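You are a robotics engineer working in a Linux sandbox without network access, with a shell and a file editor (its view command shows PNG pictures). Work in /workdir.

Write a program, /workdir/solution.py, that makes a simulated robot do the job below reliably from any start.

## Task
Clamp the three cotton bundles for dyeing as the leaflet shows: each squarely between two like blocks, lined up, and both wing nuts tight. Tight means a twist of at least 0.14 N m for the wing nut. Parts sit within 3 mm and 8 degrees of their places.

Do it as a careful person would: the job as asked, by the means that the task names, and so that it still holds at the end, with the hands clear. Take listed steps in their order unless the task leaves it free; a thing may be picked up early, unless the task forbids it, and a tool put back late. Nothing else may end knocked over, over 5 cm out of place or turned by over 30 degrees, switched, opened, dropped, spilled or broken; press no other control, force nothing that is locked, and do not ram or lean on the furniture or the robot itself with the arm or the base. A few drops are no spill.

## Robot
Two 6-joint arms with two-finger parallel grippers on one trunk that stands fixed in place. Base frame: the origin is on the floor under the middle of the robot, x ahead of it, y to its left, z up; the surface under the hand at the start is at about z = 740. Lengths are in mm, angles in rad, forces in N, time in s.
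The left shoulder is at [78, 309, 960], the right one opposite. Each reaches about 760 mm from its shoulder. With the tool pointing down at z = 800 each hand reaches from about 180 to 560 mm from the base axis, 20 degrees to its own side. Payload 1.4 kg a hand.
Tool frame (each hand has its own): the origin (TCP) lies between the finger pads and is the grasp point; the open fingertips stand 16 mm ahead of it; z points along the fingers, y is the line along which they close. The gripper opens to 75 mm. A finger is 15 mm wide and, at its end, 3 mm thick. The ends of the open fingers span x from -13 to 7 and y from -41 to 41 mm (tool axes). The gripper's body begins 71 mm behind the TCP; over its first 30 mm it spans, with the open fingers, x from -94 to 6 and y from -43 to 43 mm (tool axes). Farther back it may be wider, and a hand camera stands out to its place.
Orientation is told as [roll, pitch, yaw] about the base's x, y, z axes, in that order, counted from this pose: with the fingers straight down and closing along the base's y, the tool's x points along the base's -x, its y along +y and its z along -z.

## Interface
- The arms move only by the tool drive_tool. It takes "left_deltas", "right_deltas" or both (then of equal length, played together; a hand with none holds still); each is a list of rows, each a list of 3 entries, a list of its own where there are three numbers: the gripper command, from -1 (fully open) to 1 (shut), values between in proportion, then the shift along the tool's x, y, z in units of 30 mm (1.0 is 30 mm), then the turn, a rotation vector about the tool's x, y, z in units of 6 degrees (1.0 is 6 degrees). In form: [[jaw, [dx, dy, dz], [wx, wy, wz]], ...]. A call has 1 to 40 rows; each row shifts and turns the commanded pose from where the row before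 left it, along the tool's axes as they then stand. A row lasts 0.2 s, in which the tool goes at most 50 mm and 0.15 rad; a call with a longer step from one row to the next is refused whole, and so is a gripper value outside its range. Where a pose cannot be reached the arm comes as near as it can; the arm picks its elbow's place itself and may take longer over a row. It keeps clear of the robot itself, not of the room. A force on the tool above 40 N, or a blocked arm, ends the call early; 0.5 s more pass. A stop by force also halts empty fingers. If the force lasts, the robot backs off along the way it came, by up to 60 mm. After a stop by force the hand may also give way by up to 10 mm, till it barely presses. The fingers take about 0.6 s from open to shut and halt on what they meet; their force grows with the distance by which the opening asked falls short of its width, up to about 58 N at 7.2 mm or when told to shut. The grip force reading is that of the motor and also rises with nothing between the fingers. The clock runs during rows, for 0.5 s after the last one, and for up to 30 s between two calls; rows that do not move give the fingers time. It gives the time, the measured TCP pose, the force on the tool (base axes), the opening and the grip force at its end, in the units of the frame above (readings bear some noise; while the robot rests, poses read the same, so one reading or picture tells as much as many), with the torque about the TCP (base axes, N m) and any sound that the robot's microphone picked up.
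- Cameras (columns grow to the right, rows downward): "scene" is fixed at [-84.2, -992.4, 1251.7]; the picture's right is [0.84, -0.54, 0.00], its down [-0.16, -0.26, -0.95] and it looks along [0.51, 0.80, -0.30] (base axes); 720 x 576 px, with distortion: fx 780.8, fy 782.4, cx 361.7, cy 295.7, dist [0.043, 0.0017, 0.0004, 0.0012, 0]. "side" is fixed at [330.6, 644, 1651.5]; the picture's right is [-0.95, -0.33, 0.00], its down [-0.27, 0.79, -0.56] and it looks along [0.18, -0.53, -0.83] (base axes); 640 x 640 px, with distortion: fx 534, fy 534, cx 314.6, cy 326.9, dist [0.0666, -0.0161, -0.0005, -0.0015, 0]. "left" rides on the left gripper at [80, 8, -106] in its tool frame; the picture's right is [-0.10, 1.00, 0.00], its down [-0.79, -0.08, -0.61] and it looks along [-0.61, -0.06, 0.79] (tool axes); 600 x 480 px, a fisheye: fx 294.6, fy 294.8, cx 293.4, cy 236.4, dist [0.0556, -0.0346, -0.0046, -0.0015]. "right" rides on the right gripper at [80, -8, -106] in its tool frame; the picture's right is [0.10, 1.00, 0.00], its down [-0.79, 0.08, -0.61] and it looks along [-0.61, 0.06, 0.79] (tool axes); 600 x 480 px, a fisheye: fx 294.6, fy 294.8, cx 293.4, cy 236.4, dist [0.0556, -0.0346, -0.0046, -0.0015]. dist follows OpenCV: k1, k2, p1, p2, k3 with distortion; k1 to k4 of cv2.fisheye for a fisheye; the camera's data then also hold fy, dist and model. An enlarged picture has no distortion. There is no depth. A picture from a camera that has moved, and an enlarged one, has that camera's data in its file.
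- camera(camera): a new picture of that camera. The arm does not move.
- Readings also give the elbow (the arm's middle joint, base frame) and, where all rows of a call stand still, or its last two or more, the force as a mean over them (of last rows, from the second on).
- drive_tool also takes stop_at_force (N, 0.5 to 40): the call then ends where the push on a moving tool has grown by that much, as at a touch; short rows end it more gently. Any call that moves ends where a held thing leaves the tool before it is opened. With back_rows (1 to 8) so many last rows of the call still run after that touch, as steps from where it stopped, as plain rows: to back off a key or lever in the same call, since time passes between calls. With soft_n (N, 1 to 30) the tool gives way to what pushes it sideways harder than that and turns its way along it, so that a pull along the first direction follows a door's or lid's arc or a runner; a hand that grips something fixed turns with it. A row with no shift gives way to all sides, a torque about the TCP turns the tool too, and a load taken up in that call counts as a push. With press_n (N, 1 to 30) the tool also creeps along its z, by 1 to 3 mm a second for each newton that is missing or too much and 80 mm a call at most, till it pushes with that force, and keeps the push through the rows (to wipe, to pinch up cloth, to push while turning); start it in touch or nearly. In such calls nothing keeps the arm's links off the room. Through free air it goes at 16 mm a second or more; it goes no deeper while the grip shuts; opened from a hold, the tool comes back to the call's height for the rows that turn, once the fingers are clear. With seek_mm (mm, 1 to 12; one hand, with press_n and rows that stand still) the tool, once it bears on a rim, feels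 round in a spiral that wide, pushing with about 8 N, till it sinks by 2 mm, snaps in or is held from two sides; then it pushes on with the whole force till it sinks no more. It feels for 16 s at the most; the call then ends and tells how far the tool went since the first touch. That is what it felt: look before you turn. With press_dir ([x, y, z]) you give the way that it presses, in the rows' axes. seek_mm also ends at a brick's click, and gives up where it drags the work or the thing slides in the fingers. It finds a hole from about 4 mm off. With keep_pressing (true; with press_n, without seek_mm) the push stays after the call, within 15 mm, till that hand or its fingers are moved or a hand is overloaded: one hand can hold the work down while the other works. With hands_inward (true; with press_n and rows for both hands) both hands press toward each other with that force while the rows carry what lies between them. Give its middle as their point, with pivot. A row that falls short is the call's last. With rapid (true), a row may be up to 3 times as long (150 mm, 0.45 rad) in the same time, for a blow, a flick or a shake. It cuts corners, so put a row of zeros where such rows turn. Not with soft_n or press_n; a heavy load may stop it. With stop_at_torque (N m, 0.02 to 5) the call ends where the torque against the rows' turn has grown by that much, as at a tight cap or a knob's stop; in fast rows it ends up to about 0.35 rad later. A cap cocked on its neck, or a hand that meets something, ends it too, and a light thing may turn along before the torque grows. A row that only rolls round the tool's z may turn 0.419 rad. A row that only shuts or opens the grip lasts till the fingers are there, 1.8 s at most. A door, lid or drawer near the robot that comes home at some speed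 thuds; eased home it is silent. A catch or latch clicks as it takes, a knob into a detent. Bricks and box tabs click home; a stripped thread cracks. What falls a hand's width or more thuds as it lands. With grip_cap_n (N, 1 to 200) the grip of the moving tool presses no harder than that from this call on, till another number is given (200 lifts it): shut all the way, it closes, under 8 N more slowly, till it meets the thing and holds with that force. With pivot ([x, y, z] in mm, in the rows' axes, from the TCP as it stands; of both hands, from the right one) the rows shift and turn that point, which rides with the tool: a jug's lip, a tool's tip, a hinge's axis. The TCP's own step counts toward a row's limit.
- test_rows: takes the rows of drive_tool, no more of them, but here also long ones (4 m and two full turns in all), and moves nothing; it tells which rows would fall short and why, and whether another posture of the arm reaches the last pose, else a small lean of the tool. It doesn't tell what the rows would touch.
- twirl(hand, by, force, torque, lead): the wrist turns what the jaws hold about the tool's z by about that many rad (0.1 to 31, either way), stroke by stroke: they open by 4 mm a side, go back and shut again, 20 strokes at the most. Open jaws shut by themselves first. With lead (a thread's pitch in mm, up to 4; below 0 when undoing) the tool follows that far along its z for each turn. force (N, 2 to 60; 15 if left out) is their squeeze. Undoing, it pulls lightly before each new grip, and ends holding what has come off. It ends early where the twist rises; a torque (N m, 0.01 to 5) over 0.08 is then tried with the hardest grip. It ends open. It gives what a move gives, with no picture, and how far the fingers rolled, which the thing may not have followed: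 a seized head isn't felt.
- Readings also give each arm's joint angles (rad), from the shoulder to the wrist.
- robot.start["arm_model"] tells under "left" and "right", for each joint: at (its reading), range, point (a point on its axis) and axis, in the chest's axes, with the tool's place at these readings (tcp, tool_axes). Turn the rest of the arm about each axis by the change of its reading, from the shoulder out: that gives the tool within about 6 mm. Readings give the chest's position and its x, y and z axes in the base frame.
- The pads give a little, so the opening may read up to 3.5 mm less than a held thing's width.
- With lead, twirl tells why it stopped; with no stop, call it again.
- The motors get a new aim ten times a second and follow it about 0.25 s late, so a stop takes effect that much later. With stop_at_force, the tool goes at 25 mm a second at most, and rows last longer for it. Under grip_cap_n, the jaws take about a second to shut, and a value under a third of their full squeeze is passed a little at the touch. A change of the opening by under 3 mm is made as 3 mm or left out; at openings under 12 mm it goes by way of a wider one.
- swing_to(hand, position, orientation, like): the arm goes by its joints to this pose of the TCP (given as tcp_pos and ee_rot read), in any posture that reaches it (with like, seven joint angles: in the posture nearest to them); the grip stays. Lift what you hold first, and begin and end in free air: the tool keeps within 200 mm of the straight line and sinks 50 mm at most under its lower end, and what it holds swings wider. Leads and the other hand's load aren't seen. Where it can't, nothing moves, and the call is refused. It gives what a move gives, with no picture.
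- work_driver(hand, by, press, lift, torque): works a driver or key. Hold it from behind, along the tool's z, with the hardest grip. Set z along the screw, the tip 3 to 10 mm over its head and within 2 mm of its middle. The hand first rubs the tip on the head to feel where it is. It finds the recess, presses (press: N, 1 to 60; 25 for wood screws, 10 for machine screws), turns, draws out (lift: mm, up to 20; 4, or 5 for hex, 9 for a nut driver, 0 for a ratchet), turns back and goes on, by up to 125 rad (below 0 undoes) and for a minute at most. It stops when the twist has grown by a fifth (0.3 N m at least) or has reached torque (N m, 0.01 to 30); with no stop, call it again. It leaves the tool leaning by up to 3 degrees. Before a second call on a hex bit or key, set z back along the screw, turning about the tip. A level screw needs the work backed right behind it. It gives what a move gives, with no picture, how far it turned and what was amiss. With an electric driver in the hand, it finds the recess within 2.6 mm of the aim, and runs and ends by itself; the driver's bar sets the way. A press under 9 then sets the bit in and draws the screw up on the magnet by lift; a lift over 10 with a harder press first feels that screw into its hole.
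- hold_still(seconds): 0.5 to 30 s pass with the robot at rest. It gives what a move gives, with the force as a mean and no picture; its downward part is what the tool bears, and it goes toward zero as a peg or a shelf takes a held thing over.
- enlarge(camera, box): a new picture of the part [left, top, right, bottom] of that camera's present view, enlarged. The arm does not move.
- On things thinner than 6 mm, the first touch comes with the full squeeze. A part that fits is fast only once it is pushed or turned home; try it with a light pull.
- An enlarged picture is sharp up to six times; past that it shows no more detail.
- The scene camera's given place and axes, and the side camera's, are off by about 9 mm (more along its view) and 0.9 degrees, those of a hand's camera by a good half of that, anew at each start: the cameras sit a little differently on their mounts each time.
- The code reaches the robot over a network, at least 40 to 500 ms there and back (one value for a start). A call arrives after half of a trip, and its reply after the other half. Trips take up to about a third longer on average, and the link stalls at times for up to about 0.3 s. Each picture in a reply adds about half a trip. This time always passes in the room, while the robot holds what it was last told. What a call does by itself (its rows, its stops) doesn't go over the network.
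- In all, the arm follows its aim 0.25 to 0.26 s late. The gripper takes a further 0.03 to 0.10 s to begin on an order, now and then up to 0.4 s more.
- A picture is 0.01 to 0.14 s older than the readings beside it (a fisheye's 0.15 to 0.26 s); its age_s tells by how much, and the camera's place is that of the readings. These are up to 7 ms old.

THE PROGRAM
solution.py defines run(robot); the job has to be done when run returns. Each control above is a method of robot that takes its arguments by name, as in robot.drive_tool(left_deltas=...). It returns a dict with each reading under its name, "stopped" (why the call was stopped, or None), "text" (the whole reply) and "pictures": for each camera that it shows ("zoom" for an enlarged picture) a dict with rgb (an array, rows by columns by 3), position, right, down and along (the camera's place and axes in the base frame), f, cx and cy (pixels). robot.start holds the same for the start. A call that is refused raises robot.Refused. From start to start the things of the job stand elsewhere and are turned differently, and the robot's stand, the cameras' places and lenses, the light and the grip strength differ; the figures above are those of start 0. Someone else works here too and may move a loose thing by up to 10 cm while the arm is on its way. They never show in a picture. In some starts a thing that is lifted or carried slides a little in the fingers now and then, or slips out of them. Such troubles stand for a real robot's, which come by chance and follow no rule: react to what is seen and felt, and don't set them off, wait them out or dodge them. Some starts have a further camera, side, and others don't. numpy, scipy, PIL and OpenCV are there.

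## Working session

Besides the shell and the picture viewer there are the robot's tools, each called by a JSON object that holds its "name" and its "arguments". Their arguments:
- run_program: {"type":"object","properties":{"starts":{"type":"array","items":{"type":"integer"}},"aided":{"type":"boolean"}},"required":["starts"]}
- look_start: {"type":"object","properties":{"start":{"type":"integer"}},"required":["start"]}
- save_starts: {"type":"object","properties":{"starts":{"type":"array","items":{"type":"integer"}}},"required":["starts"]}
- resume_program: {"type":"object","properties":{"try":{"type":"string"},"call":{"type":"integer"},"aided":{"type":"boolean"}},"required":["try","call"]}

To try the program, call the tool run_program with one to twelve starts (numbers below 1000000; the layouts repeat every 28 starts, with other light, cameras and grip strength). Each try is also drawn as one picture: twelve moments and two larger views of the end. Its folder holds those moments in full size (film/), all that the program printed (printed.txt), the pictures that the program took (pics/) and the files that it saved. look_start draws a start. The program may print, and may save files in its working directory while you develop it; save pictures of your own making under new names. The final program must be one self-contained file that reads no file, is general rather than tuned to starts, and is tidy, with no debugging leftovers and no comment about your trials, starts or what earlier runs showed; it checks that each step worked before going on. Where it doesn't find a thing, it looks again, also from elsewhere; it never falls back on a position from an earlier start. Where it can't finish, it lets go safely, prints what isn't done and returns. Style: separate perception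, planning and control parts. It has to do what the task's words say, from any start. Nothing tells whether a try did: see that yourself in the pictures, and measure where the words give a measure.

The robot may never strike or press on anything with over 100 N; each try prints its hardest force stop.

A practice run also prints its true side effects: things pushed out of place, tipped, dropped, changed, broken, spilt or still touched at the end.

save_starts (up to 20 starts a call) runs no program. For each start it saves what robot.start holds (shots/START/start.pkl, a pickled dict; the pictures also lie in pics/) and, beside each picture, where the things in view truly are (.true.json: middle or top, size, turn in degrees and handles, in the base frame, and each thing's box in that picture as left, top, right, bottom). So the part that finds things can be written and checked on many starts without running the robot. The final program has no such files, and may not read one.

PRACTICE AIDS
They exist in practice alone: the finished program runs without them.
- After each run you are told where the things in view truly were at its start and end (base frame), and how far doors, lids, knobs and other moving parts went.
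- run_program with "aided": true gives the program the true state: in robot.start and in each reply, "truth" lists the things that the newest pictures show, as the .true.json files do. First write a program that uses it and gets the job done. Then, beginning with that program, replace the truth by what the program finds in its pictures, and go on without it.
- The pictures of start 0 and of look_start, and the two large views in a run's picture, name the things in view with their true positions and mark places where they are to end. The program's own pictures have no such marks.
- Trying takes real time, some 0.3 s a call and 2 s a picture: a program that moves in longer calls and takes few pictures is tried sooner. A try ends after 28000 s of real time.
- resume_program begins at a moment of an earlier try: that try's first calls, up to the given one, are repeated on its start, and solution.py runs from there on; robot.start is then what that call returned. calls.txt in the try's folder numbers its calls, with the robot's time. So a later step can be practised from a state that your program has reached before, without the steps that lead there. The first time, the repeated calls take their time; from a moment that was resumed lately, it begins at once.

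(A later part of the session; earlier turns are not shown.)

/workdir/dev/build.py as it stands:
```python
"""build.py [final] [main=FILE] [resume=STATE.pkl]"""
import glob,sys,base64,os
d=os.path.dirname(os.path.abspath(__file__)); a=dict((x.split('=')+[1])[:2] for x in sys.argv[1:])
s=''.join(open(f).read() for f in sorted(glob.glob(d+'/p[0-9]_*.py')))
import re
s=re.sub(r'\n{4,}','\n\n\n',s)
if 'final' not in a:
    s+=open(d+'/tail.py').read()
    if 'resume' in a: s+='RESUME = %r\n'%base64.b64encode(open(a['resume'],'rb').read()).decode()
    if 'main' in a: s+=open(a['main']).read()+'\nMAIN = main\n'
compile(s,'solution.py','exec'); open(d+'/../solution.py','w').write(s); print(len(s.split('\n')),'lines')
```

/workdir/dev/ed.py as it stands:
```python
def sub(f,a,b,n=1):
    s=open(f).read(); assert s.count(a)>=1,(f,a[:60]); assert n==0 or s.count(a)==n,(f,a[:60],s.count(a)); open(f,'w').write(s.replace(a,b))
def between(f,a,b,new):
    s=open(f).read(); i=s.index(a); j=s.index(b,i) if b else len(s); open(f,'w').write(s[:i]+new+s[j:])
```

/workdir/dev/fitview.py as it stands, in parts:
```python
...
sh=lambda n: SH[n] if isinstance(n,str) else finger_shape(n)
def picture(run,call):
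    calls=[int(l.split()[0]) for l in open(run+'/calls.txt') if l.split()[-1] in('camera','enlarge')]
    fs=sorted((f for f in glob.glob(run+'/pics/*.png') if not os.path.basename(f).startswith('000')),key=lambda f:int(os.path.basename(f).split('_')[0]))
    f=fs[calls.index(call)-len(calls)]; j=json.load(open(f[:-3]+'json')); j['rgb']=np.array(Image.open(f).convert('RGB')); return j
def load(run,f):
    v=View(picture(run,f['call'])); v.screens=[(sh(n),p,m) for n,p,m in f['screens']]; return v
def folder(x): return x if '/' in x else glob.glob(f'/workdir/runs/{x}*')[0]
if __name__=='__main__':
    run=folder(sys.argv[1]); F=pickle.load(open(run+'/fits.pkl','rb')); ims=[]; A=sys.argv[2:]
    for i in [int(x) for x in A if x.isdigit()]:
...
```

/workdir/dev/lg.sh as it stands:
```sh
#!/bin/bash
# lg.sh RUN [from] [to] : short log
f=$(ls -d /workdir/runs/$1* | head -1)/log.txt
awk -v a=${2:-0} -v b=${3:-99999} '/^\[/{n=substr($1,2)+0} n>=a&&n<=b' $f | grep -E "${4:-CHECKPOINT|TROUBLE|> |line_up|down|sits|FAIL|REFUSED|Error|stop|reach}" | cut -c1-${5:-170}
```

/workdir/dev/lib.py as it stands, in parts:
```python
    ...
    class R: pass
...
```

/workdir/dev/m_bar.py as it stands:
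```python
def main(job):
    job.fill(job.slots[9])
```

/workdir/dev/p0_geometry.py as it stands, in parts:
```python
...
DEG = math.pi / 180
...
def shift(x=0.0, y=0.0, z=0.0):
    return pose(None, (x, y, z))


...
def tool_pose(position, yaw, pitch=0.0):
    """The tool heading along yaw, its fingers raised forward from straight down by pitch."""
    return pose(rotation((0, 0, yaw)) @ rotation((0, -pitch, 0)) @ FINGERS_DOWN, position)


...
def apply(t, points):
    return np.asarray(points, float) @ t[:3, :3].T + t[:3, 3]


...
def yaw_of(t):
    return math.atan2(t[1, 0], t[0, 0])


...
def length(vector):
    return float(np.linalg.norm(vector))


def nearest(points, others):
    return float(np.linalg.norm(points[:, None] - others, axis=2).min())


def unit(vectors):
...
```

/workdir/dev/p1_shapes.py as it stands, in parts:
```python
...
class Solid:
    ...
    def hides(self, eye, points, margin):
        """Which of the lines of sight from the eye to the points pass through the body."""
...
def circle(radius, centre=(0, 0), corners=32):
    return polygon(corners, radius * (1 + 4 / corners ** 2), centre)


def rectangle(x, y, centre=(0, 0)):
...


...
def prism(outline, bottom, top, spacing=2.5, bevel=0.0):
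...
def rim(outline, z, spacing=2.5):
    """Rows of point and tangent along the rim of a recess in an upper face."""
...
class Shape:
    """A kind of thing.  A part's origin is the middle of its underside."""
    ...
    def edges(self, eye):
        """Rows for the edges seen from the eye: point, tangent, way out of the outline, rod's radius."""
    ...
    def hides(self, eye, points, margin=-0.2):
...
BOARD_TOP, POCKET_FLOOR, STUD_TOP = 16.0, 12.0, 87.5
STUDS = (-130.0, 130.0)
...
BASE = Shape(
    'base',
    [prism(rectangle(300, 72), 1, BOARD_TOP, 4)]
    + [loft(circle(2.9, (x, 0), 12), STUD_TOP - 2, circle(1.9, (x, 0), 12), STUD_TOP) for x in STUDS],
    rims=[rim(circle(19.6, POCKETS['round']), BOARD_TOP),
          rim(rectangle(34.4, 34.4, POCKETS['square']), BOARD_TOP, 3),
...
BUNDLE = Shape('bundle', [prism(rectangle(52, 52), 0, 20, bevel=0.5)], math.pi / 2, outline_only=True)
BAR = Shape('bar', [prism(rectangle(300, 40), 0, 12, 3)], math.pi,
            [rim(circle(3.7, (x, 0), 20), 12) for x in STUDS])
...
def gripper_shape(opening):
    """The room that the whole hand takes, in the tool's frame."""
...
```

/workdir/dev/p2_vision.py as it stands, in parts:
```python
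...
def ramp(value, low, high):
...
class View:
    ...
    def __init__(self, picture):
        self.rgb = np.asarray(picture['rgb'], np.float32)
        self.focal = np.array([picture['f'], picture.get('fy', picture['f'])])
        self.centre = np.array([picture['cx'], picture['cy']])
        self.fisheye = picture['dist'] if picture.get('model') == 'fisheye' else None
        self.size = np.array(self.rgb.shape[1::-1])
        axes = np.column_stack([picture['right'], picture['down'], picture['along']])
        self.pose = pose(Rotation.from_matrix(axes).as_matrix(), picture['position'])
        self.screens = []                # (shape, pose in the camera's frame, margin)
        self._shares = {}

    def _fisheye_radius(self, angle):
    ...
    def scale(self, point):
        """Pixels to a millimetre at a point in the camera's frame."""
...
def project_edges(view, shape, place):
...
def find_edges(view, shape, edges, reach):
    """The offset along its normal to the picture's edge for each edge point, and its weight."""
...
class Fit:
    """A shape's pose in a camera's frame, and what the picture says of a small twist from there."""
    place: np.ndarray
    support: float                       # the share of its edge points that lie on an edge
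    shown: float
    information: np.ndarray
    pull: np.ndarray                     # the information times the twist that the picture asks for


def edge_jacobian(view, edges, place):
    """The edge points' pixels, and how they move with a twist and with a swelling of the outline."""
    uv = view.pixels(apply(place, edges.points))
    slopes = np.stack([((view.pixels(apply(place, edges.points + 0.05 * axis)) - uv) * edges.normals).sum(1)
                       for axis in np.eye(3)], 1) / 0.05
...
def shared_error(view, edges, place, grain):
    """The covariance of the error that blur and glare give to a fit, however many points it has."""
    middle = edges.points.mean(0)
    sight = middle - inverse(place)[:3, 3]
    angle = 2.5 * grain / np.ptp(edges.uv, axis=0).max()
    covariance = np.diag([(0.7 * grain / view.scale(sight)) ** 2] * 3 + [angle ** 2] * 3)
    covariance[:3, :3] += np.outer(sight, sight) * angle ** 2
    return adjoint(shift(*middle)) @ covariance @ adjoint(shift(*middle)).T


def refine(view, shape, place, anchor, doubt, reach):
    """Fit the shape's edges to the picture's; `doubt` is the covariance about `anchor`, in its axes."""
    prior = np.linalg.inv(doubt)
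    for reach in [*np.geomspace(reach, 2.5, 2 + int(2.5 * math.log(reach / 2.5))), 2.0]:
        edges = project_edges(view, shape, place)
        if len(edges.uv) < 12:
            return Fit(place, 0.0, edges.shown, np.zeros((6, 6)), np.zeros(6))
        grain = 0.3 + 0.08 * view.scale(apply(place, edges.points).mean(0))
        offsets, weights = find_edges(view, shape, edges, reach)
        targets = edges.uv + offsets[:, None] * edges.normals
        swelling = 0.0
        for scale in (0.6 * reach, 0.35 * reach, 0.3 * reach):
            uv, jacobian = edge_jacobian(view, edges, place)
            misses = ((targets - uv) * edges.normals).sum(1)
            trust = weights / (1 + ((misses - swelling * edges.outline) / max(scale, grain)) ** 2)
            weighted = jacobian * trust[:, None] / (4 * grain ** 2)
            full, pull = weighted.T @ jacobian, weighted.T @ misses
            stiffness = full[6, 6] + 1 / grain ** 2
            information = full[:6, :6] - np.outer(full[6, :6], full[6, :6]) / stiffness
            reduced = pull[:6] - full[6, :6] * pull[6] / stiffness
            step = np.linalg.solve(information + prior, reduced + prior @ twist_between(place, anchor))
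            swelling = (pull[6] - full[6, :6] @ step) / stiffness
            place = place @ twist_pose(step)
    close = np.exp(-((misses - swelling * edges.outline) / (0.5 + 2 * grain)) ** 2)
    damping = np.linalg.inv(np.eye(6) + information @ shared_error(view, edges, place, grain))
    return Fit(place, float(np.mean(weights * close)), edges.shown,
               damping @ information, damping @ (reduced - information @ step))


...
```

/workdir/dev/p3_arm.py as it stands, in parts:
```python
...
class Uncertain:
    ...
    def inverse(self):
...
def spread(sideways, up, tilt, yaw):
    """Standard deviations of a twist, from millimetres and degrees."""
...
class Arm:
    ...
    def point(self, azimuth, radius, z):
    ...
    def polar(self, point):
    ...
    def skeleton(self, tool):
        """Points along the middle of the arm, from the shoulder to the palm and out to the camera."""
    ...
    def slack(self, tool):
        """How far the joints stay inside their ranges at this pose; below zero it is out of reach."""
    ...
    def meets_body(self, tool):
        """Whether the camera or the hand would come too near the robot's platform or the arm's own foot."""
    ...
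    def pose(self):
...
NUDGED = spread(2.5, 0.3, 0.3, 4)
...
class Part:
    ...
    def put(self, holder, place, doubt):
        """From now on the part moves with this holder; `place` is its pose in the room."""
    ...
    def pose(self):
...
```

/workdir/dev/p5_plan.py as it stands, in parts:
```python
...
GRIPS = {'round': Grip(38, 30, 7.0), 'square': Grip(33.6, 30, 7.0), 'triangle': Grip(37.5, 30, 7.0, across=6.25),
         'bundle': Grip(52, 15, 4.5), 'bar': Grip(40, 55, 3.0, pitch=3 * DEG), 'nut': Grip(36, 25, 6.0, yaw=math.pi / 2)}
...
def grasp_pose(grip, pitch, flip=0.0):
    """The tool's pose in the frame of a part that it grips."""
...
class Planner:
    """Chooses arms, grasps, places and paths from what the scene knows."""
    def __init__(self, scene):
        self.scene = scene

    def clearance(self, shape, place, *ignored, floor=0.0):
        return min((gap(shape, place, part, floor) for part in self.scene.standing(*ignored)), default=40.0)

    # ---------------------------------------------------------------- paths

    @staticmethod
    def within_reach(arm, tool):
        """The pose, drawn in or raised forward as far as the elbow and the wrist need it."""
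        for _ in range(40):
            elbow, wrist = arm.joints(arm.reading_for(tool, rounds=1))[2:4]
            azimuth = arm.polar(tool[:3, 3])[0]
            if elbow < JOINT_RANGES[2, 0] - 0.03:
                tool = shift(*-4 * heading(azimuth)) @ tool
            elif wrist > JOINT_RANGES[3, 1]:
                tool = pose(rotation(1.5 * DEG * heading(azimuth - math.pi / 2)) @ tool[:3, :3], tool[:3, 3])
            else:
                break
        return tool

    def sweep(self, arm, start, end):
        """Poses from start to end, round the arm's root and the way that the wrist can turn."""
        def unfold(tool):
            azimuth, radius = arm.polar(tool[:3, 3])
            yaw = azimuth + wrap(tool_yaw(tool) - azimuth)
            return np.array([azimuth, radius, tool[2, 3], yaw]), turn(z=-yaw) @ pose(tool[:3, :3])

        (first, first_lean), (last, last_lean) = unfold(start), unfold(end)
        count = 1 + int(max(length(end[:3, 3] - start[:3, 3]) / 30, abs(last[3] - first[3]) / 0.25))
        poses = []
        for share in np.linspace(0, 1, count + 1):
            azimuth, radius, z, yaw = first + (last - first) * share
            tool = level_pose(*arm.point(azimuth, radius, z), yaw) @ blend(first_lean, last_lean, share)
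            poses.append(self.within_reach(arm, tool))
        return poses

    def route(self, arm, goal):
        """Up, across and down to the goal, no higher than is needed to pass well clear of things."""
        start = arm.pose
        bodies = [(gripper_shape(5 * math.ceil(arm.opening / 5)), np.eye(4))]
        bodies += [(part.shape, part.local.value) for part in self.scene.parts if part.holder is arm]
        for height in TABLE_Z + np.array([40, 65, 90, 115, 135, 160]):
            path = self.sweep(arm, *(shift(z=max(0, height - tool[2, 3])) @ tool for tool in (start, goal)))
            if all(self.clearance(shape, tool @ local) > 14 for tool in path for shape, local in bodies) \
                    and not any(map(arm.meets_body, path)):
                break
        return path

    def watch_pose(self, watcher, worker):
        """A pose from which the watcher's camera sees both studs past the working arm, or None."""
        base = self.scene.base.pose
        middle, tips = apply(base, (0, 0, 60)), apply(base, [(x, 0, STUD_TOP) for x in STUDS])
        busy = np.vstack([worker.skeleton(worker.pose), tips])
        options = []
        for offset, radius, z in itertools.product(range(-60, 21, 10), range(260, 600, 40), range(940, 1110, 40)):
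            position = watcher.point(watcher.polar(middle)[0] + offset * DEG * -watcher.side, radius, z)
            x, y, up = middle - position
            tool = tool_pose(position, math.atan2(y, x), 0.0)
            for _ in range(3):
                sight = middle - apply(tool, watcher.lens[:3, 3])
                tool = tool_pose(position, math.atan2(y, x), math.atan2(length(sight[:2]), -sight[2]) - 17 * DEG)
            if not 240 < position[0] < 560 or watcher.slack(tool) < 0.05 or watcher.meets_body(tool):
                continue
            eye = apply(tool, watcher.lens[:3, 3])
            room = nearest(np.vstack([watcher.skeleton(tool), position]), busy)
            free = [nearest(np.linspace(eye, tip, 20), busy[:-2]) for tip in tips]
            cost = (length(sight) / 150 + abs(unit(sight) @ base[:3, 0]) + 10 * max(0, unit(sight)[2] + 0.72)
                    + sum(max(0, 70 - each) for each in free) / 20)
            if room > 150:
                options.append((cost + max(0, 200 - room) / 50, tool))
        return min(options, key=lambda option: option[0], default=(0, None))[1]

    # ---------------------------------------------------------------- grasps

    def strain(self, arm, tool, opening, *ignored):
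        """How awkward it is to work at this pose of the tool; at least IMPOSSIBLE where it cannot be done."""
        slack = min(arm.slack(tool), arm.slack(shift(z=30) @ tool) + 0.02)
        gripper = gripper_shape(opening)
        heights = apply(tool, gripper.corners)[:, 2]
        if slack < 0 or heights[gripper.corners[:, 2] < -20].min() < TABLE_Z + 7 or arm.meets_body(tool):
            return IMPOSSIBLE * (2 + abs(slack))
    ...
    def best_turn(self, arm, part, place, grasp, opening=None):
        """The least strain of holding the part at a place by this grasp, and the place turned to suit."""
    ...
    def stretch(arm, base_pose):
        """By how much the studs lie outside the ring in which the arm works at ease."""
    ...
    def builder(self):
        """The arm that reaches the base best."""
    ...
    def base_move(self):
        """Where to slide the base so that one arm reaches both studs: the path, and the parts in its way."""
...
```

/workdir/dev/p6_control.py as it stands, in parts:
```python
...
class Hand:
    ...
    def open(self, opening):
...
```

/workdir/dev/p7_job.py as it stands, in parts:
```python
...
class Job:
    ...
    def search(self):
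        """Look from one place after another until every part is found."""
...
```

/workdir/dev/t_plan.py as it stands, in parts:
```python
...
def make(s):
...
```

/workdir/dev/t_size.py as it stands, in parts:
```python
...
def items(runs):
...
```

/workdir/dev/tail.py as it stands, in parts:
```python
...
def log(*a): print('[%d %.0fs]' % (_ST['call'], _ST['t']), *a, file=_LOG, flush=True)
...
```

```bash
cd /workdir/dev && ./lg.sh 020_start9 262 340 'watch|drive|FAIL|TROUBLE|sits|Error' 140 | head -50; python build.py main=m_bar.py resume=../runs/016_start5/state_0261.pkl
```

```text
[263 424s] drive_tool left 30  [379.7, 195.6, 878.0] F [-0.01, 0.19, -0.91] T [-0.03, 0.02, 0.04] w 39.4 50.4 
[264 430s] drive_tool right 24  [347.0, 0.4, 1056.5] F [1.99, 1.78, 1.65] T [-0.03, -0.04, -0.01] w 74.8 0.1 
[267 430s]   watch [ 1.4  1.8 25. ] [ 1.3  2.3 34.2]
[268 433s] drive_tool left 5  [381.7, 193.9, 855.3] F [-0.4, 0.58, -0.26] T [-0.03, 0.01, 0.0] w 39.4 50.9 
[271 433s]   watch [2.2 0.2 2.9] [2.1 0.5 9.4]
[272 436s] drive_tool left 5  [380.8, 192.0, 855.9] F [-0.48, 0.21, -0.3] T [-0.05, -0.03, -0.02] w 39.4 51.2 
[275 436s]   watch [0.3 0.3 3.1] [0.2 0.1 9.3]
[276 439s] drive_tool left 4  [380.2, 191.3, 848.5] F [-0.2, 0.17, -0.09] T [-0.02, 0.06, -0.01] w 39.4 51.1 
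[279 439s]   watch [-0.7  0.4 -5.4] [-0.8 -0.7  2.1]
[280 442s] drive_tool left 4  [379.6, 191.3, 845.3] F [-0.84, 0.36, 0.2] T [-0.01, 0.06, -0.02] w 39.4 50.7 
[283 442s]   watch [-2.5  0.5 -5.5] [-2.5 -0.1 -3.9]
[284 445s] drive_tool left 7  [376.1, 193.6, 837.6] F [-3.54, -1.83, 33.04] T [0.21, -0.05, 0.11] w 39.4 50.4 
[287 445s]   watch [-0.7  2.3 -9.1] [-0.7  2.4 -9.9]
[288 448s] drive_tool left 3  [381.8, 192.6, 826.0] F [-0.9, -0.22, 6.65] T [-0.02, -0.01, 0.0] w 51.3 0.1 
[289 449s] drive_tool left 6  [382.0, 193.2, 870.9] F [0.03, -0.38, -1.0] T [-0.04, 0.0, -0.03] w 51.3 0.1 
[290 449s]   measure #40 bar 9 FAIL sup 0.33 shown 0.74 d 434 (-1.6 10.4 -10.0|14.8 -0.3 1.1) 
[290 449s]   WIDE FAIL
[291 449s]   measure #42 bar 9 FAIL sup 0.13 shown 0.38 d 431 (0.1 5.5 -4.7|11.5 -2.3 0.6) 
[292 449s]   measure #44 bar 9 FAIL sup 0.14 shown 0.28 d 430 (-0.6 6.8 -2.3|0.5 1.5 4.7) 
[292 449s]   watch [-0.7  2.3 -9.1] [-0.7  2.4 -9.9]
[292 449s]   sits bar (0.7 -2.4 14.0|-0.9 -0.2 0.0)
1839 lines
```

{"name": "resume_program", "arguments": {"try": "016_start5", "call": 261, "aided": true}}

```text
start 5: the program ran to its end; ended at 526 s after 40 calls; force stops 0; side effects: none; picture: runs/021_start5/film.png
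truly, at the start (base frame, mm): dye clamp base middle [361.0, 117.0, 784.0], turned -116.0 degrees; round resist block middle [311.0, 328.0, 748.0], turned -59.0 degrees; round resist block middle [478.0, 478.0, 748.0], turned -82.0 degrees; folded cotton bundle middle [477.0, -81.0, 750.0], turned -86.0 degrees; square resist block middle [288.0, 395.0, 748.0], turned -84.0 degrees; square resist block middle [401.0, 486.0, 748.0], turned -80.0 degrees; folded cotton bundle middle [392.0, -142.0, 750.0], turned -109.0 degrees; triangle resist block middle [323.0, 502.0, 748.0], turned 93.0 degrees; triangle resist block middle [374.0, 329.0, 748.0], turned -84.0 degrees; folded cotton bundle middle [535.0, -304.0, 750.0], turned -95.0 degrees; clamp bar middle [531.0, 146.0, 746.0], turned 99.0 degrees; wing nut middle [324.0, -123.0, 750.0], turned -108.0 degrees; wing nut middle [415.0, -236.0, 750.0], turned -37.0 degrees
truly, at the end (base frame, mm): dye clamp base middle [361.0, 116.0, 784.0], turned -116.0 degrees; round resist block middle [393.0, 185.0, 760.0], turned -157.0 degrees; round resist block middle [393.0, 184.0, 796.0], turned -115.0 degrees; folded cotton bundle middle [328.0, 46.0, 778.0], turned -26.0 degrees; square resist block middle [359.0, 117.0, 796.0], turned 156.0 degrees; square resist block middle [361.0, 115.0, 760.0], turned -116.0 degrees; folded cotton bundle middle [394.0, 183.0, 778.0], turned -26.0 degrees; triangle resist block middle [323.0, 54.0, 796.0], turned 4.0 degrees; triangle resist block middle [329.0, 46.0, 760.0], turned -116.0 degrees; folded cotton bundle middle [361.0, 114.0, 778.0], turned -25.0 degrees; clamp bar middle [361.0, 115.0, 810.0], turned 64.0 degrees; wing nut middle [324.0, -123.0, 750.0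], turned -108.0 degrees; wing nut middle [415.0, -236.0, 750.0], turned -37.0 degrees; dye clamp leaflet middle [773.0, 137.0, 873.0], turned -85.0 degrees
calls 301 sim 524.1 cpu 10 missing []
```

```bash
cd /workdir/dev && ./lg.sh 021_start5 267 340 'watch|drive|FAIL|TROUBLE|sits|Error' 140 | head -50
```

```text
[268 475s] drive_tool left 14  [361.7, 118.4, 877.0] F [1.06, -0.09, -0.42] T [0.0, -0.01, 0.01] w 39.4 59.8 
[269 483s] drive_tool right 32  [380.0, -79.9, 1020.0] F [0.68, 0.27, 0.48] T [0.02, -0.01, 0.02] w 74.5 0.1 
[272 483s]   watch [ 0.5 -2.6 27.2] [ 0.4 -1.2 34.1]
[273 486s] drive_tool left 5  [363.1, 117.8, 854.6] F [-0.91, 0.63, -0.49] T [0.05, 0.0, 0.02] w 39.4 59.4 
[276 486s]   watch [-0.1  0.3  5.2] [-0.1 -0.6 10.7]
[277 490s] drive_tool left 5  [364.3, 118.3, 846.2] F [-1.15, 0.57, 0.59] T [0.06, -0.05, -0.01] w 39.4 59.9 
[280 490s]   watch [-0.4  0.5 -1.9] [-0.4  0.2 -0.2]
[281 500s] drive_tool left 37  [365.7, 116.9, 845.2] F [1.73, -1.72, 2.62] T [0.05, -0.05, 0.03] w 39.4 59.9 
[284 500s]   watch [-0.2  2.  -2.4] [-0.2  2.1 -2.4]
[285 511s] drive_tool left 37  [362.7, 118.8, 845.5] F [1.66, -0.97, -1.1] T [0.0, 0.0, 0.0] w 39.4 60.4 
[288 511s]   watch [-1.4 -2.5 -4.4] [-1.5 -1.6 -0.3]
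[289 514s] drive_tool left 4  [362.5, 117.1, 842.0] F [0.49, -0.01, -0.84] T [-0.03, -0.04, -0.06] w 39.4 60.4 
[292 514s]   watch [-1.2 -1.4 -7.6] [-1.3 -1.6 -4.6]
[293 519s] drive_tool left 7  [362.3, 116.6, 824.9] F [-0.28, 1.24, 0.39] T [0.03, 0.03, 0.05] w 39.4 60.3 
[296 519s]   watch [ -1.4  -1.7 -23.6] [ -1.4  -1.8 -24. ]
[297 522s] drive_tool left 3  [363.7, 114.6, 824.7] F [1.04, -0.5, -0.19] T [0.03, 0.0, 0.01] w 51.5 0.1 
[298 524s] drive_tool left 6  [364.9, 113.8, 867.3] F [0.58, 0.17, -1.24] T [0.0, -0.02, 0.0] w 51.5 0.1 
[301 524s]   watch [ -0.7   0.  -24.7] [ -0.7  -0.7 -26. ]
[301 524s]   sits bar (0.7 0.4 -1.9|-0.4 -0.3 -0.2)
```

```bash
cd /workdir/dev && export OMP_NUM_THREADS=1 OPENBLAS_NUM_THREADS=1; ./lg.sh 020_start9 273 287 'measure' 215 | sed 's/  measure//; s/onbase//' | cut -c1-200; python fitview.py 020_start9 28 30 32 27 29 31 full
```

```text
[273 436s]  #15 base 10 OK sup 0.66 shown 0.41 d 484 (-1.3 -1.9 1.4|0.2 0.1 -0.0) err [ 0.3 -2.4  1.2] 0.3
[273 436s]  #16 bar 9 OK sup 0.78 shown 0.52 d 418 (0.6 1.1 -0.3|-0.3 -0.4 -0.0)  est (-0.0 0.1 93.9 yaw 180.0 tilt 1.4) true (-2.4 -1.8 98.0 yaw -0.0 tilt 0.0) 1
[274 436s]  #17 base 10 OK sup 0.96 shown 0.23 d 487 (0.3 1.1 -0.6|0.0 -0.0 -0.1) err [ 0.  -2.1  1.2] 0.2
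[274 436s]  #18 bar 9 OK sup 0.84 shown 0.34 d 419 (-0.5 -1.0 -0.5|0.5 0.1 -0.2)  est (0.1 0.1 93.8 yaw -180.0 tilt 1.3) true (-2.4 -1.8 98.0 yaw -0.0 tilt 0.0) 1
[275 436s]  #19 base 10 OK sup 0.94 shown 0.10 d 486 (-0.0 0.4 0.1|-0.1 -0.0 0.1) err [-0.2 -1.9  1.2] 0.3
[275 436s]  #20 bar 9 OK sup 0.68 shown 0.11 d 420 (-0.4 -0.8 -0.9|0.1 -0.1 0.0)  est (0.3 0.2 93.7 yaw 180.0 tilt 1.4) true (-2.4 -1.8 98.0 yaw -0.0 tilt 0.0) 1
[277 439s]  #21 base 10 OK sup 0.66 shown 0.40 d 484 (-1.3 -1.8 1.0|0.2 0.1 -0.1) err [ 0.2 -2.4  1.2] 0.3
[277 439s]  #22 bar 9 OK sup 0.74 shown 0.51 d 423 (1.1 1.5 -0.7|-0.2 -0.6 -0.0)  est (-0.9 -0.0 85.8 yaw 179.9 tilt 1.7) true (-3.2 -2.5 91.0 yaw -0.0 tilt 0.0) 1
[278 439s]  #23 base 10 OK sup 0.94 shown 0.21 d 487 (0.3 1.0 -0.4|-0.1 -0.1 -0.1) err [-0.1 -2.   1.2] 0.2
[278 439s]  #24 bar 9 OK sup 0.79 shown 0.36 d 424 (-0.4 -0.7 -0.1|0.7 0.1 -0.3)  est (-0.9 -0.1 85.8 yaw 179.9 tilt 1.6) true (-3.2 -2.5 91.0 yaw -0.0 tilt 0.0) 1
[279 439s]  #25 base 10 OK sup 0.85 shown 0.10 d 486 (-0.1 0.3 0.1|-0.1 0.0 0.2) err [-0.3 -1.9  1.2] 0.3
[279 439s]  #26 bar 9 OK sup 0.70 shown 0.09 d 424 (-0.1 -0.3 -0.2|0.2 -0.1 -0.1)  est (-0.8 -0.2 85.9 yaw 179.8 tilt 1.7) true (-3.2 -2.5 91.0 yaw -0.0 tilt 0.0) 1
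[281 442s]  #27 base 10 OK sup 0.65 shown 0.40 d 485 (-1.0 -1.7 0.7|0.1 0.0 -0.1) err [ 0.1 -2.4  1.2] 0.4
[281 442s]  #28 bar 9 OK sup 0.74 shown 0.51 d 424 (1.8 1.4 -0.1|-0.3 -0.8 -0.1)  est (-2.3 0.5 82.3 yaw -180.0 tilt 0.3) true (-4.6 -2.3 87.0 yaw -0.0 tilt 0.0) 0
[282 442s]  #29 base 10 OK sup 0.93 shown 0.21 d 487 (0.3 1.0 -0.4|-0.1 -0.1 -0.1) err [-0.2 -2.   1.2] 0.2
[282 442s]  #30 bar 9 OK sup 0.80 shown 0.37 d 424 (0.2 -0.3 1.2|0.2 0.3 -0.4)  est (-2.6 0.4 82.8 yaw 180.0 tilt 0.3) true (-4.6 -2.3 87.0 yaw -0.0 tilt 0.0) 0
[283 442s]  #31 base 10 OK sup 0.84 shown 0.10 d 486 (-0.1 0.3 0.0|-0.1 0.0 0.2) err [-0.5 -1.9  1.2] 0.3
[283 442s]  #32 bar 9 OK sup 0.70 shown 0.08 d 425 (-0.1 -0.2 -0.3|0.1 -0.1 -0.1)  est (-2.5 0.2 82.8 yaw 179.9 tilt 0.4) true (-4.6 -2.3 87.0 yaw -0.0 tilt 0.0) 0
[285 445s]  #33 base 10 OK sup 0.68 shown 0.40 d 485 (-0.7 -1.9 0.5|0.1 0.0 -0.1) err [ 0.1 -2.4  1.2] 0.4
[285 445s]  #34 bar 9 OK sup 0.76 shown 0.51 d 429 (-1.5 3.0 1.8|-0.6 -0.6 0.3)  est (-1.0 3.1 75.5 yaw -179.9 tilt 1.5) true (-4.6 -2.3 87.0 yaw -0.0 tilt 0.0) 0
[286 445s]  #35 base 10 OK sup 0.96 shown 0.21 d 487 (0.6 0.9 -0.5|-0.1 -0.1 -0.1) err [-0.1 -2.   1.2] 0.2
[286 445s]  #36 bar 9 OK sup 0.79 shown 0.37 d 427 (0.4 1.2 5.3|0.5 1.4 -0.3)  est (-0.8 2.5 77.6 yaw -179.9 tilt 0.9) true (-4.6 -2.3 87.0 yaw -0.0 tilt 0.0) 0
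[287 445s]  #37 base 10 OK sup 0.93 shown 0.10 d 486 (-0.1 0.3 -0.1|-0.1 0.1 0.1) err [-0.3 -1.9  1.2] 0.3
[287 445s]  #38 bar 9 OK sup 0.67 shown 0.08 d 429 (0.2 0.1 1.0|0.1 0.2 -0.0)  est (-0.7 2.4 78.0 yaw -180.0 tilt 0.9) true (-4.6 -2.3 87.0 yaw -0.0 tilt 0.0) 0
```

View /workdir/m.png

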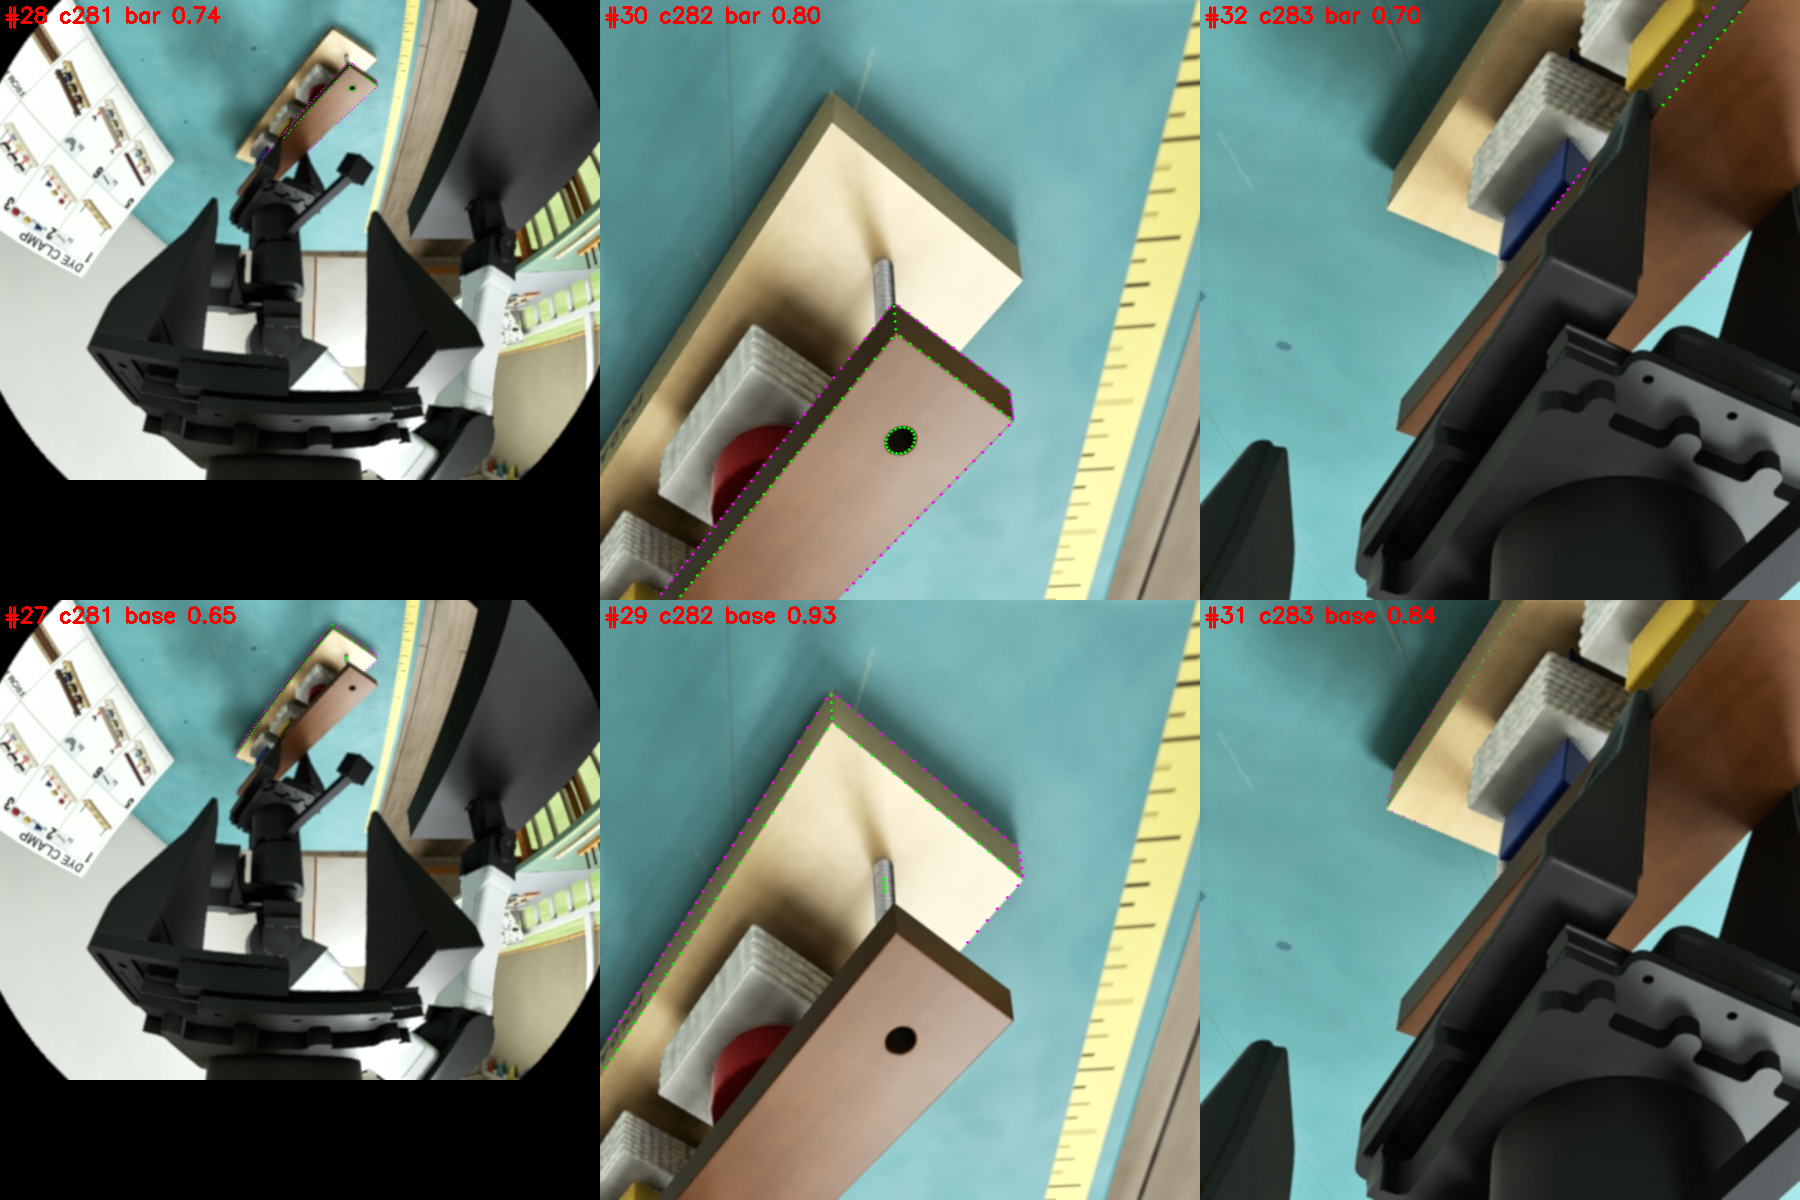

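```bash
cd /workdir/dev && export OMP_NUM_THREADS=1 OPENBLAS_NUM_THREADS=1; cat t_size.py; cat > t_resid.py <<'EOF'
"""residuals (mm, + = outward) of bar edges by class in zoom fits"""
from fitview import *
import collections
name=sys.argv[1]; R=collections.defaultdict(list)
for r in sys.argv[2:]:
    run=folder(r); F=pickle.load(open(run+'/fits.pkl','rb'))
    for f in F:
        if f['shape']!=name or f['support']<0.7: continue
        v=load(run,f)
        if v.fisheye is not None: continue
        s=sh(name); e=project_edges(v,s,f['place']); off,w=find_edges(v,s,e,4.0); sc=v.scale(apply(f['place'],e.points).mean(0))
        uv,J=edge_jacobian(v,e,f['place'])
        for p,o,ww,j,out in zip(e.points,off,w,J,e.outline):
            if ww<.8: continue
            if name=='bar' and abs(abs(p[0])-130)<4.5 and abs(p[1])<4.5:
                rad=unit(np.r_[p[0]-np.sign(p[0])*130,p[1],0]); k=j[:3]@rad
                if abs(k)>.5*sc: R['hole r'].append(o/k)
print({k:(len(x),np.median(x).round(2)) for k,x in R.items()})
EOF
python t_resid.py bar 020_start9 021_start5 017_start21
```

```text
from fitview import *
import re
def items(runs):
    for run in runs:
        run=folder(run); F=pickle.load(open(run+'/fits.pkl','rb')); L=open(run+'/log.txt').read().split('\n'); seen=set()
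        for i,l in enumerate(L):
            if ' sits ' in l:
                k=int(re.search(r'#(\d+)',L[i-1]).group(1)); b=[j for j in range(k-1,k-12,-1) if F[j]['shape']=='base'][0]
                lab=l.split('sits ')[1].split(' (')[0]
                if (run,lab) in seen: continue
                seen.add((run,lab)); yield run,lab,F[b],F[k]
def mk(name,p):
    if name=='round': return Shape('round',[prism(circle(p[0],corners=48),0,p[1],bevel=p[2])],DEG)
    if name=='square': return Shape('square',[prism(rectangle(p[0],p[0]),0,p[1],bevel=p[2])],math.pi/2)
    if name=='triangle': return Shape('triangle',[prism(triangle(p[0]),0,p[1],bevel=p[2])],2*math.pi/3)
    s=prism(rectangle(p[0],p[0]),0,p[1],3,bevel=p[2]); s.sharp[:]=False; return Shape('bundle',[s],math.pi/2)
C=dict(round=[(18.85,16,.3),(19,16,.3),(19,16,.5)],square=[(33,16,.3),(33.6,16,.3),(33.6,16,.5),(34,16,.5)],triangle=[(43.3,16,.3),(43.3,16,.5),(43,16,.3),(44,16,.6)],bundle=[(52,20,.3),(52,20,.5),(52,20,.7),(51.5,20,.5)])
S={s.label:s for s in leaflet_slots()}; R={}
for run,lab,fb,fp in items(sys.argv[1:]):
    vb=load(run,fb); b=refine(vb,BASE,fb['place'],fb['place'],np.diag(spread(10,10,3,3)**2),3)
    v=load(run,fp)
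    for p in C[fp['shape']]:
        s=mk(fp['shape'],p); a=b.place@S[lab].place; a=a@turn(z=yaw_of(inverse(a)@fp['place'])); a[:3,3]=fp['place'][:3,3]
        f=refine(v,s,fp['place'],a,np.diag(spread(10,10,.5,5)**2),8)
        d=(inverse(b.place)@f.place)[:3,3]-S[lab].place[:3,3]; eye=inverse(b.place)[:3,3]-S[lab].place[:3,3]; e=unit(eye[:2])
        R.setdefault((fp['shape'],p),[]).append((d[:2]@e,d[2],f.support))
for k,v in sorted(R.items()): v=np.array(v); print(k,len(v),'toward cam, z, sup',v.mean(0),'sd',v.std(0),v[:,1].round(1))
{'hole r': (638, np.float64(-0.0))}
```

```bash
cd /workdir/dev && export OMP_NUM_THREADS=1 OPENBLAS_NUM_THREADS=1; cat > t_barsize.py <<'EOF'
from fitview import *
import re
def mkbar(w,h,b): return Shape('bar',[prism(rectangle(300,w),0,h,3,bevel=b)],math.pi,[rim(circle(3.7,(x,0),20),h) for x in STUDS])
def mkbase(w,z0,b): return Shape('base',[prism(rectangle(300,w),z0,BOARD_TOP,4,bevel=b)]+BASE.solids[1:],rims=BASE.rims,rods=BASE.rods)
for r in sys.argv[1:]:
    run=folder(r); F=pickle.load(open(run+'/fits.pkl','rb')); R={}
    for l in open(run+'/log.txt'):
        m=re.search(r'measure #(\d+) bar.* OK sup (\S+) shown (\S+).*true \((\S+) (\S+) (\S+) yaw (\S+) tilt \S+ (\d+)',l)
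        if not m or int(m.group(8))>1 or float(m.group(3))<.2: continue
        k=int(m.group(1)); fb,fp=F[k-1],F[k]
        if fb['shape']!='base' or fb['call']!=fp['call'] or fb['support']<.6: continue
        t=np.array([float(m.group(i)) for i in(4,5,6)]); vb=load(run,fb); v=load(run,fp)
        if v.fisheye is not None: continue
        for p in [(40,12,0),(40,12,.2),(40,12,.4)]:
            f=refine(v,mkbar(*p),fp['place'],fp['place'],np.diag(spread(20,20,1,1)**2),3); R.setdefault(('bar',p),[]).append((length(f.place[:3,3])-length(fp['place'][:3,3]),f.support,(t-(inverse(fb['place'])@fp['place'])[:3,3])@unit(-inverse(fb['place'])[:3,3]+t)))
        for p in [(72,1,0),(72,1,.3),(72,0,.3),(72,0,.6)]:
            f=refine(vb,mkbase(*p),fb['place'],fb['place'],np.diag(spread(20,20,1,1)**2),3); R.setdefault(('base',p),[]).append((length(f.place[:3,3])-length(fb['place'][:3,3]),f.support,0))
        if len(R[('bar',(40,12,0))])>9: break
    print(r)
    for k,v in sorted(R.items()): v=np.array(v); print('  ',k,len(v),'depth change, sup, true',v.mean(0),'sd',v.std(0))
EOF
python t_barsize.py 020_start9 021_start5 017_start21 018_start5
```

```text
020_start9
   ('bar', (40, 12, 0)) 4 depth change, sup, true [-1.    0.81 -5.36] sd [1.21 0.02 1.03]
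   ('bar', (40, 12, 0.2)) 4 depth change, sup, true [-2.63  0.82 -5.36] sd [1.17 0.02 1.03]
   ('bar', (40, 12, 0.4)) 4 depth change, sup, true [-4.28  0.82 -5.36] sd [1.1  0.02 1.03]
   ('base', (72, 0, 0.3)) 4 depth change, sup, true [0. 0. 0.] sd [0. 0. 0.]
   ('base', (72, 0, 0.6)) 4 depth change, sup, true [0. 0. 0.] sd [0. 0. 0.]
   ('base', (72, 1, 0)) 4 depth change, sup, true [1.28 0.96 0.  ] sd [0.21 0.01 0.  ]
   ('base', (72, 1, 0.3)) 4 depth change, sup, true [0. 0. 0.] sd [0. 0. 0.]
021_start5
   ('bar', (40, 12, 0)) 7 depth change, sup, true [ 2.73  0.88 -4.1 ] sd [1.42 0.01 1.12]
   ('bar', (40, 12, 0.2)) 7 depth change, sup, true [ 0.39  0.89 -4.1 ] sd [1.12 0.01 1.12]
   ('bar', (40, 12, 0.4)) 7 depth change, sup, true [-2.6   0.88 -4.1 ] sd [1.82 0.01 1.12]
   ('base', (72, 0, 0.3)) 7 depth change, sup, true [-5.41  0.86  0.  ] sd [6.8  0.13 0.  ]
   ('base', (72, 0, 0.6)) 7 depth change, sup, true [-5.41  0.86  0.  ] sd [6.8  0.13 0.  ]
   ('base', (72, 1, 0)) 7 depth change, sup, true [1.09 0.94 0.  ] sd [0.8  0.04 0.  ]
   ('base', (72, 1, 0.3)) 7 depth change, sup, true [-5.41  0.86  0.  ] sd [6.8  0.13 0.  ]
017_start21
   ('bar', (40, 12, 0)) 10 depth change, sup, true [ 5.82  0.94 -3.38] sd [2.82 0.01 1.18]
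   ('bar', (40, 12, 0.2)) 10 depth change, sup, true [ 1.95  0.95 -3.38] sd [0.97 0.01 1.18]
   ('bar', (40, 12, 0.4)) 10 depth change, sup, true [-1.29  0.95 -3.38] sd [0.48 0.01 1.18]
   ('base', (72, 0, 0.3)) 10 depth change, sup, true [0.01 0.99 0.  ] sd [0.01 0.01 0.  ]
   ('base', (72, 0, 0.6)) 10 depth change, sup, true [0.01 0.99 0.  ] sd [0.01 0.01 0.  ]
   ('base', (72, 1, 0)) 10 depth change, sup, true [-1.93  0.94  0.  ] sd [0.97 0.01 0.  ]
   ('base', (72, 1, 0.3)) 10 depth change, sup, true [0.01 0.99 0.  ] sd [0.01 0.01 0.  ]
018_start5
   ('bar', (40, 12, 0)) 10 depth change, sup, true [ 6.89  0.86 -4.08] sd [1.65 0.07 1.23]
   ('bar', (40, 12, 0.2)) 10 depth change, sup, true [ 1.68  0.86 -4.08] sd [1.07 0.07 1.23]
   ('bar', (40, 12, 0.4)) 10 depth change, sup, true [-3.17  0.85 -4.08] sd [2.83 0.07 1.23]
   ('base', (72, 0, 0.3)) 10 depth change, sup, true [-0.02  0.76  0.  ] sd [0.05 0.07 0.  ]
   ('base', (72, 0, 0.6)) 10 depth change, sup, true [-0.02  0.76  0.  ] sd [0.05 0.07 0.  ]
   ('base', (72, 1, 0)) 10 depth change, sup, true [-8.33  0.83  0.  ] sd [4.38 0.02 0.  ]
   ('base', (72, 1, 0.3)) 10 depth change, sup, true [-0.02  0.76  0.  ] sd [0.05 0.07 0.  ]
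```

```bash
cd /workdir/dev && export OMP_NUM_THREADS=1 OPENBLAS_NUM_THREADS=1; python - <<'EOF'
from ed import *
sub('p1_shapes.py',"prism(rectangle(300, 40), 0, 12, 3)]","prism(rectangle(300, 40), 0, 12, 3, bevel=0.45)]")
sub('p2_vision.py','''    pull: np.ndarray                     # the information times the twist that the picture asks for
''','''    pull: np.ndarray                     # the information times the twist that the picture asks for

    def blur(self, covariance):
        """Allow for a further error of the fit."""
        damping = np.linalg.inv(np.eye(6) + self.information @ covariance)
        self.information, self.pull = damping @ self.information, damping @ self.pull
''')
sub('p2_vision.py','''    damping = np.linalg.inv(np.eye(6) + information @ shared_error(view, edges, place, grain))
    return Fit(place, float(np.mean(weights * close)), edges.shown,
               damping @ information, damping @ (reduced - information @ step))
''','''    fit = Fit(place, float(np.mean(weights * close)), edges.shown, information, reduced - information @ step)
    fit.blur(shared_error(view, edges, place, grain))
    return fit
''')
sub('p2_vision.py','''    covariance[:3, :3] += np.outer(sight, sight) * angle ** 2
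''','''    covariance[:3, :3] += np.outer(sight, sight) * (angle ** 2 + view.depth_error ** 2)
''')
sub('p2_vision.py','''        self._shares = {}
''','''        self.depth_error = 0.0           # of a distance told from a thing's size, as a share of it
        self._shares = {}
''')
between('p5_plan.py','    def watch_pose(','    # ---------------------------------------------------------------- grasps','''    @staticmethod
    def facing(arm, position, target):
        """The tool's pose at a position from which its camera has the target in the free part of its picture."""
        yaw, pitch = math.atan2(*(target - position)[1::-1]), 0.0
        for _ in range(3):
            sight = target - apply(tool_pose(position, yaw, pitch), arm.lens[:3, 3])
            pitch = math.atan2(length(sight[:2]), -sight[2]) - 17 * DEG
        return tool_pose(position, yaw, pitch)

    def watch_poses(self, watcher, worker, tool):
        """Two poses from which the watcher together best sees the bar's ends past the worker at this pose."""
        base = self.scene.base.pose
        middle = apply(base, (0, 0, 60))
        ends = apply(base, [(x, 0, z) for x in STUDS for z in (BOARD_TOP + 10, STUD_TOP + 15)])
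        busy, gripper, back = worker.skeleton(tool), gripper_shape(40), inverse(tool)
        poses, gains = [], []
        for offset, radius, z in itertools.product(range(-60, 31, 10), range(240, 600, 50), range(900, 1110, 40)):
            position = watcher.point(watcher.polar(middle)[0] - offset * DEG * watcher.side, radius, z)
            watching = self.facing(watcher, position, middle)
            if not 230 < position[0] < 560 or watcher.slack(watching) < 0.05 or watcher.meets_body(watching) \\
                    or nearest(np.vstack([watcher.skeleton(watching), position]), np.vstack([busy, ends])) < 160:
                continue
            eye = apply(watching, watcher.lens[:3, 3])
            free = ~gripper.hides(apply(back, eye), apply(back, ends), 12.0)
            free &= [nearest(np.linspace(eye, end, 20), busy[:15]) > 60 for end in ends]
            sights = ends[1::2] - eye
            worth = (0.1 + 0.9 * free.reshape(2, 2).all(1)) * (400 / np.linalg.norm(sights, axis=1)) ** 2
            worth *= ramp(-unit(middle - eye)[2], 0.1, 0.35)
            poses.append(watching)
            gains.append([w * (np.eye(3) - np.outer(s, s)) for w, s in zip(worth, unit(sights))])
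        gains = np.array(gains)
        doubts = np.trace(np.linalg.inv(gains[:, None] + gains + 0.05 * np.eye(3)), axis1=3, axis2=4).sum(2)
        return [poses[k] for k in np.unravel_index(np.argmin(doubts), doubts.shape)]

''')
EOF
cat > t_watch.py <<'EOF'
from t_plan import *
for s in range(28):
    sc,lf=make(s); pl=Planner(sc); b=sc.base; w=pl.builder()
    if pl.stretch(w,b.pose)>0:
        path,way=pl.base_move(); b.put(None,path[-1],NUDGED); w=pl.builder()
    o=[a for a in sc.arms if a is not w][0]; bar=sc.parts[9]
    for p in sc.parts: p.found=p is b
    g=grasp_pose(GRIPS['bar'],3*DEG); st,goal=pl.best_turn(w,bar,b.pose@shift(z=64),g)
    t=time.time(); P=pl.watch_poses(o,w,shift(z=30)@goal@g); out=[]
    for p in P:
        e=apply(inverse(b.pose),apply(p,o.lens[:3,3]))-(0,0,90); out.append('az %4.0f el %2.0f d %3.0f'%(math.atan2(e[1],e[0])/DEG,math.asin(unit(e)[2])/DEG,length(e)))
    print(s,w.name,b.position[:2].round(),round(yaw_of(b.pose)/DEG),'%.1f'%st,out,'%.1fs'%(time.time()-t))
EOF
python t_watch.py
```

```text
0 left [411. 184.] 112 0.1 ['az  153 el 16 d 415', 'az   99 el 22 d 338'] 0.5s
1 right [ 496. -194.] -74 0.2 ['az  180 el 19 d 481', 'az -130 el 21 d 351'] 0.6s
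2 left [408. 145.] 96 0.1 ['az  178 el 14 d 445', 'az  117 el 21 d 348'] 0.5s
3 left [443. 285.] 120 0.1 ['az  153 el 14 d 438', 'az   97 el 18 d 384'] 0.5s
4 left [435. 172.] -86 0.2 ['az   -2 el 10 d 535', 'az  -65 el 22 d 342'] 0.5s
5 left [361. 117.] -116 0.2 ['az   39 el 23 d 428', 'az   -0 el 15 d 428'] 0.4s
6 left [486. 227.] 79 0.2 ['az -177 el 20 d 464', 'az  121 el 13 d 314'] 0.6s
7 left [445. 219.] 77 0.2 ['az -177 el 20 d 469', 'az  138 el 18 d 377'] 0.5s
8 left [331.  47.] -96 0.1 ['az    0 el 14 d 445', 'az  -19 el 41 d 435'] 0.4s
9 left [384. 201.] 53 0.2 ['az -124 el 19 d 368', 'az -175 el 16 d 405'] 0.5s
10 left [435. 268.] 111 0.2 ['az  144 el 16 d 407', 'az  104 el 19 d 368'] 0.5s
11 left [378. 129.] 18 0.1 ['az  -92 el 21 d 348', 'az -143 el 17 d 394'] 0.5s
12 left [483. 149.] 75 0.2 ['az -179 el 15 d 430', 'az  130 el 21 d 353'] 0.6s
13 left [395. 304.] -56 0.1 ['az  -26 el 15 d 431', 'az  -62 el 36 d 401'] 0.5s
14 left [484. 170.] -101 0.2 ['az    0 el 19 d 597', 'az  -59 el 13 d 313'] 0.5s
15 left [406. 153.] 105 0.1 ['az  178 el 14 d 436', 'az  109 el 21 d 353'] 0.5s
16 left [407. 151.] -75 0.1 ['az   -2 el 14 d 435', 'az  -71 el 21 d 352'] 0.5s
17 left [437. 258.] 117 0.1 ['az  144 el 20 d 362', 'az   96 el 20 d 362'] 0.5s
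18 left [432. 119.] -96 0.2 ['az   -2 el 19 d 475', 'az  -55 el 22 d 344'] 0.5s
19 left [456. 139.] 54 0.2 ['az -133 el 19 d 366', 'az -178 el 17 d 513'] 0.5s
20 left [336.  49.] -85 0.1 ['az   -2 el 14 d 436', 'az  -31 el 40 d 438'] 0.4s
21 left [363. 205.] -81 0.2 ['az   -1 el 19 d 477', 'az  -39 el 21 d 354'] 0.5s
22 left [455. 234.] 74 0.2 ['az  179 el 25 d 405', 'az  136 el 21 d 348'] 0.6s
23 left [420. 171.] -141 0.1 ['az   67 el 19 d 366', 'az   28 el  8 d 400'] 0.5s
24 right [440. -48.] -54 0.2 ['az  143 el 16 d 413', 'az -128 el 21 d 355'] 0.5s
25 left [437. 107.] -104 0.2 ['az   -1 el 16 d 411', 'az  -49 el 22 d 340'] 0.5s
26 left [433. 313.] -133 0.1 ['az   54 el 15 d 426', 'az   -7 el 24 d 417'] 0.6s
27 left [477. 139.] 68 0.2 ['az  177 el 26 d 402', 'az  122 el 17 d 394'] 0.6s
```

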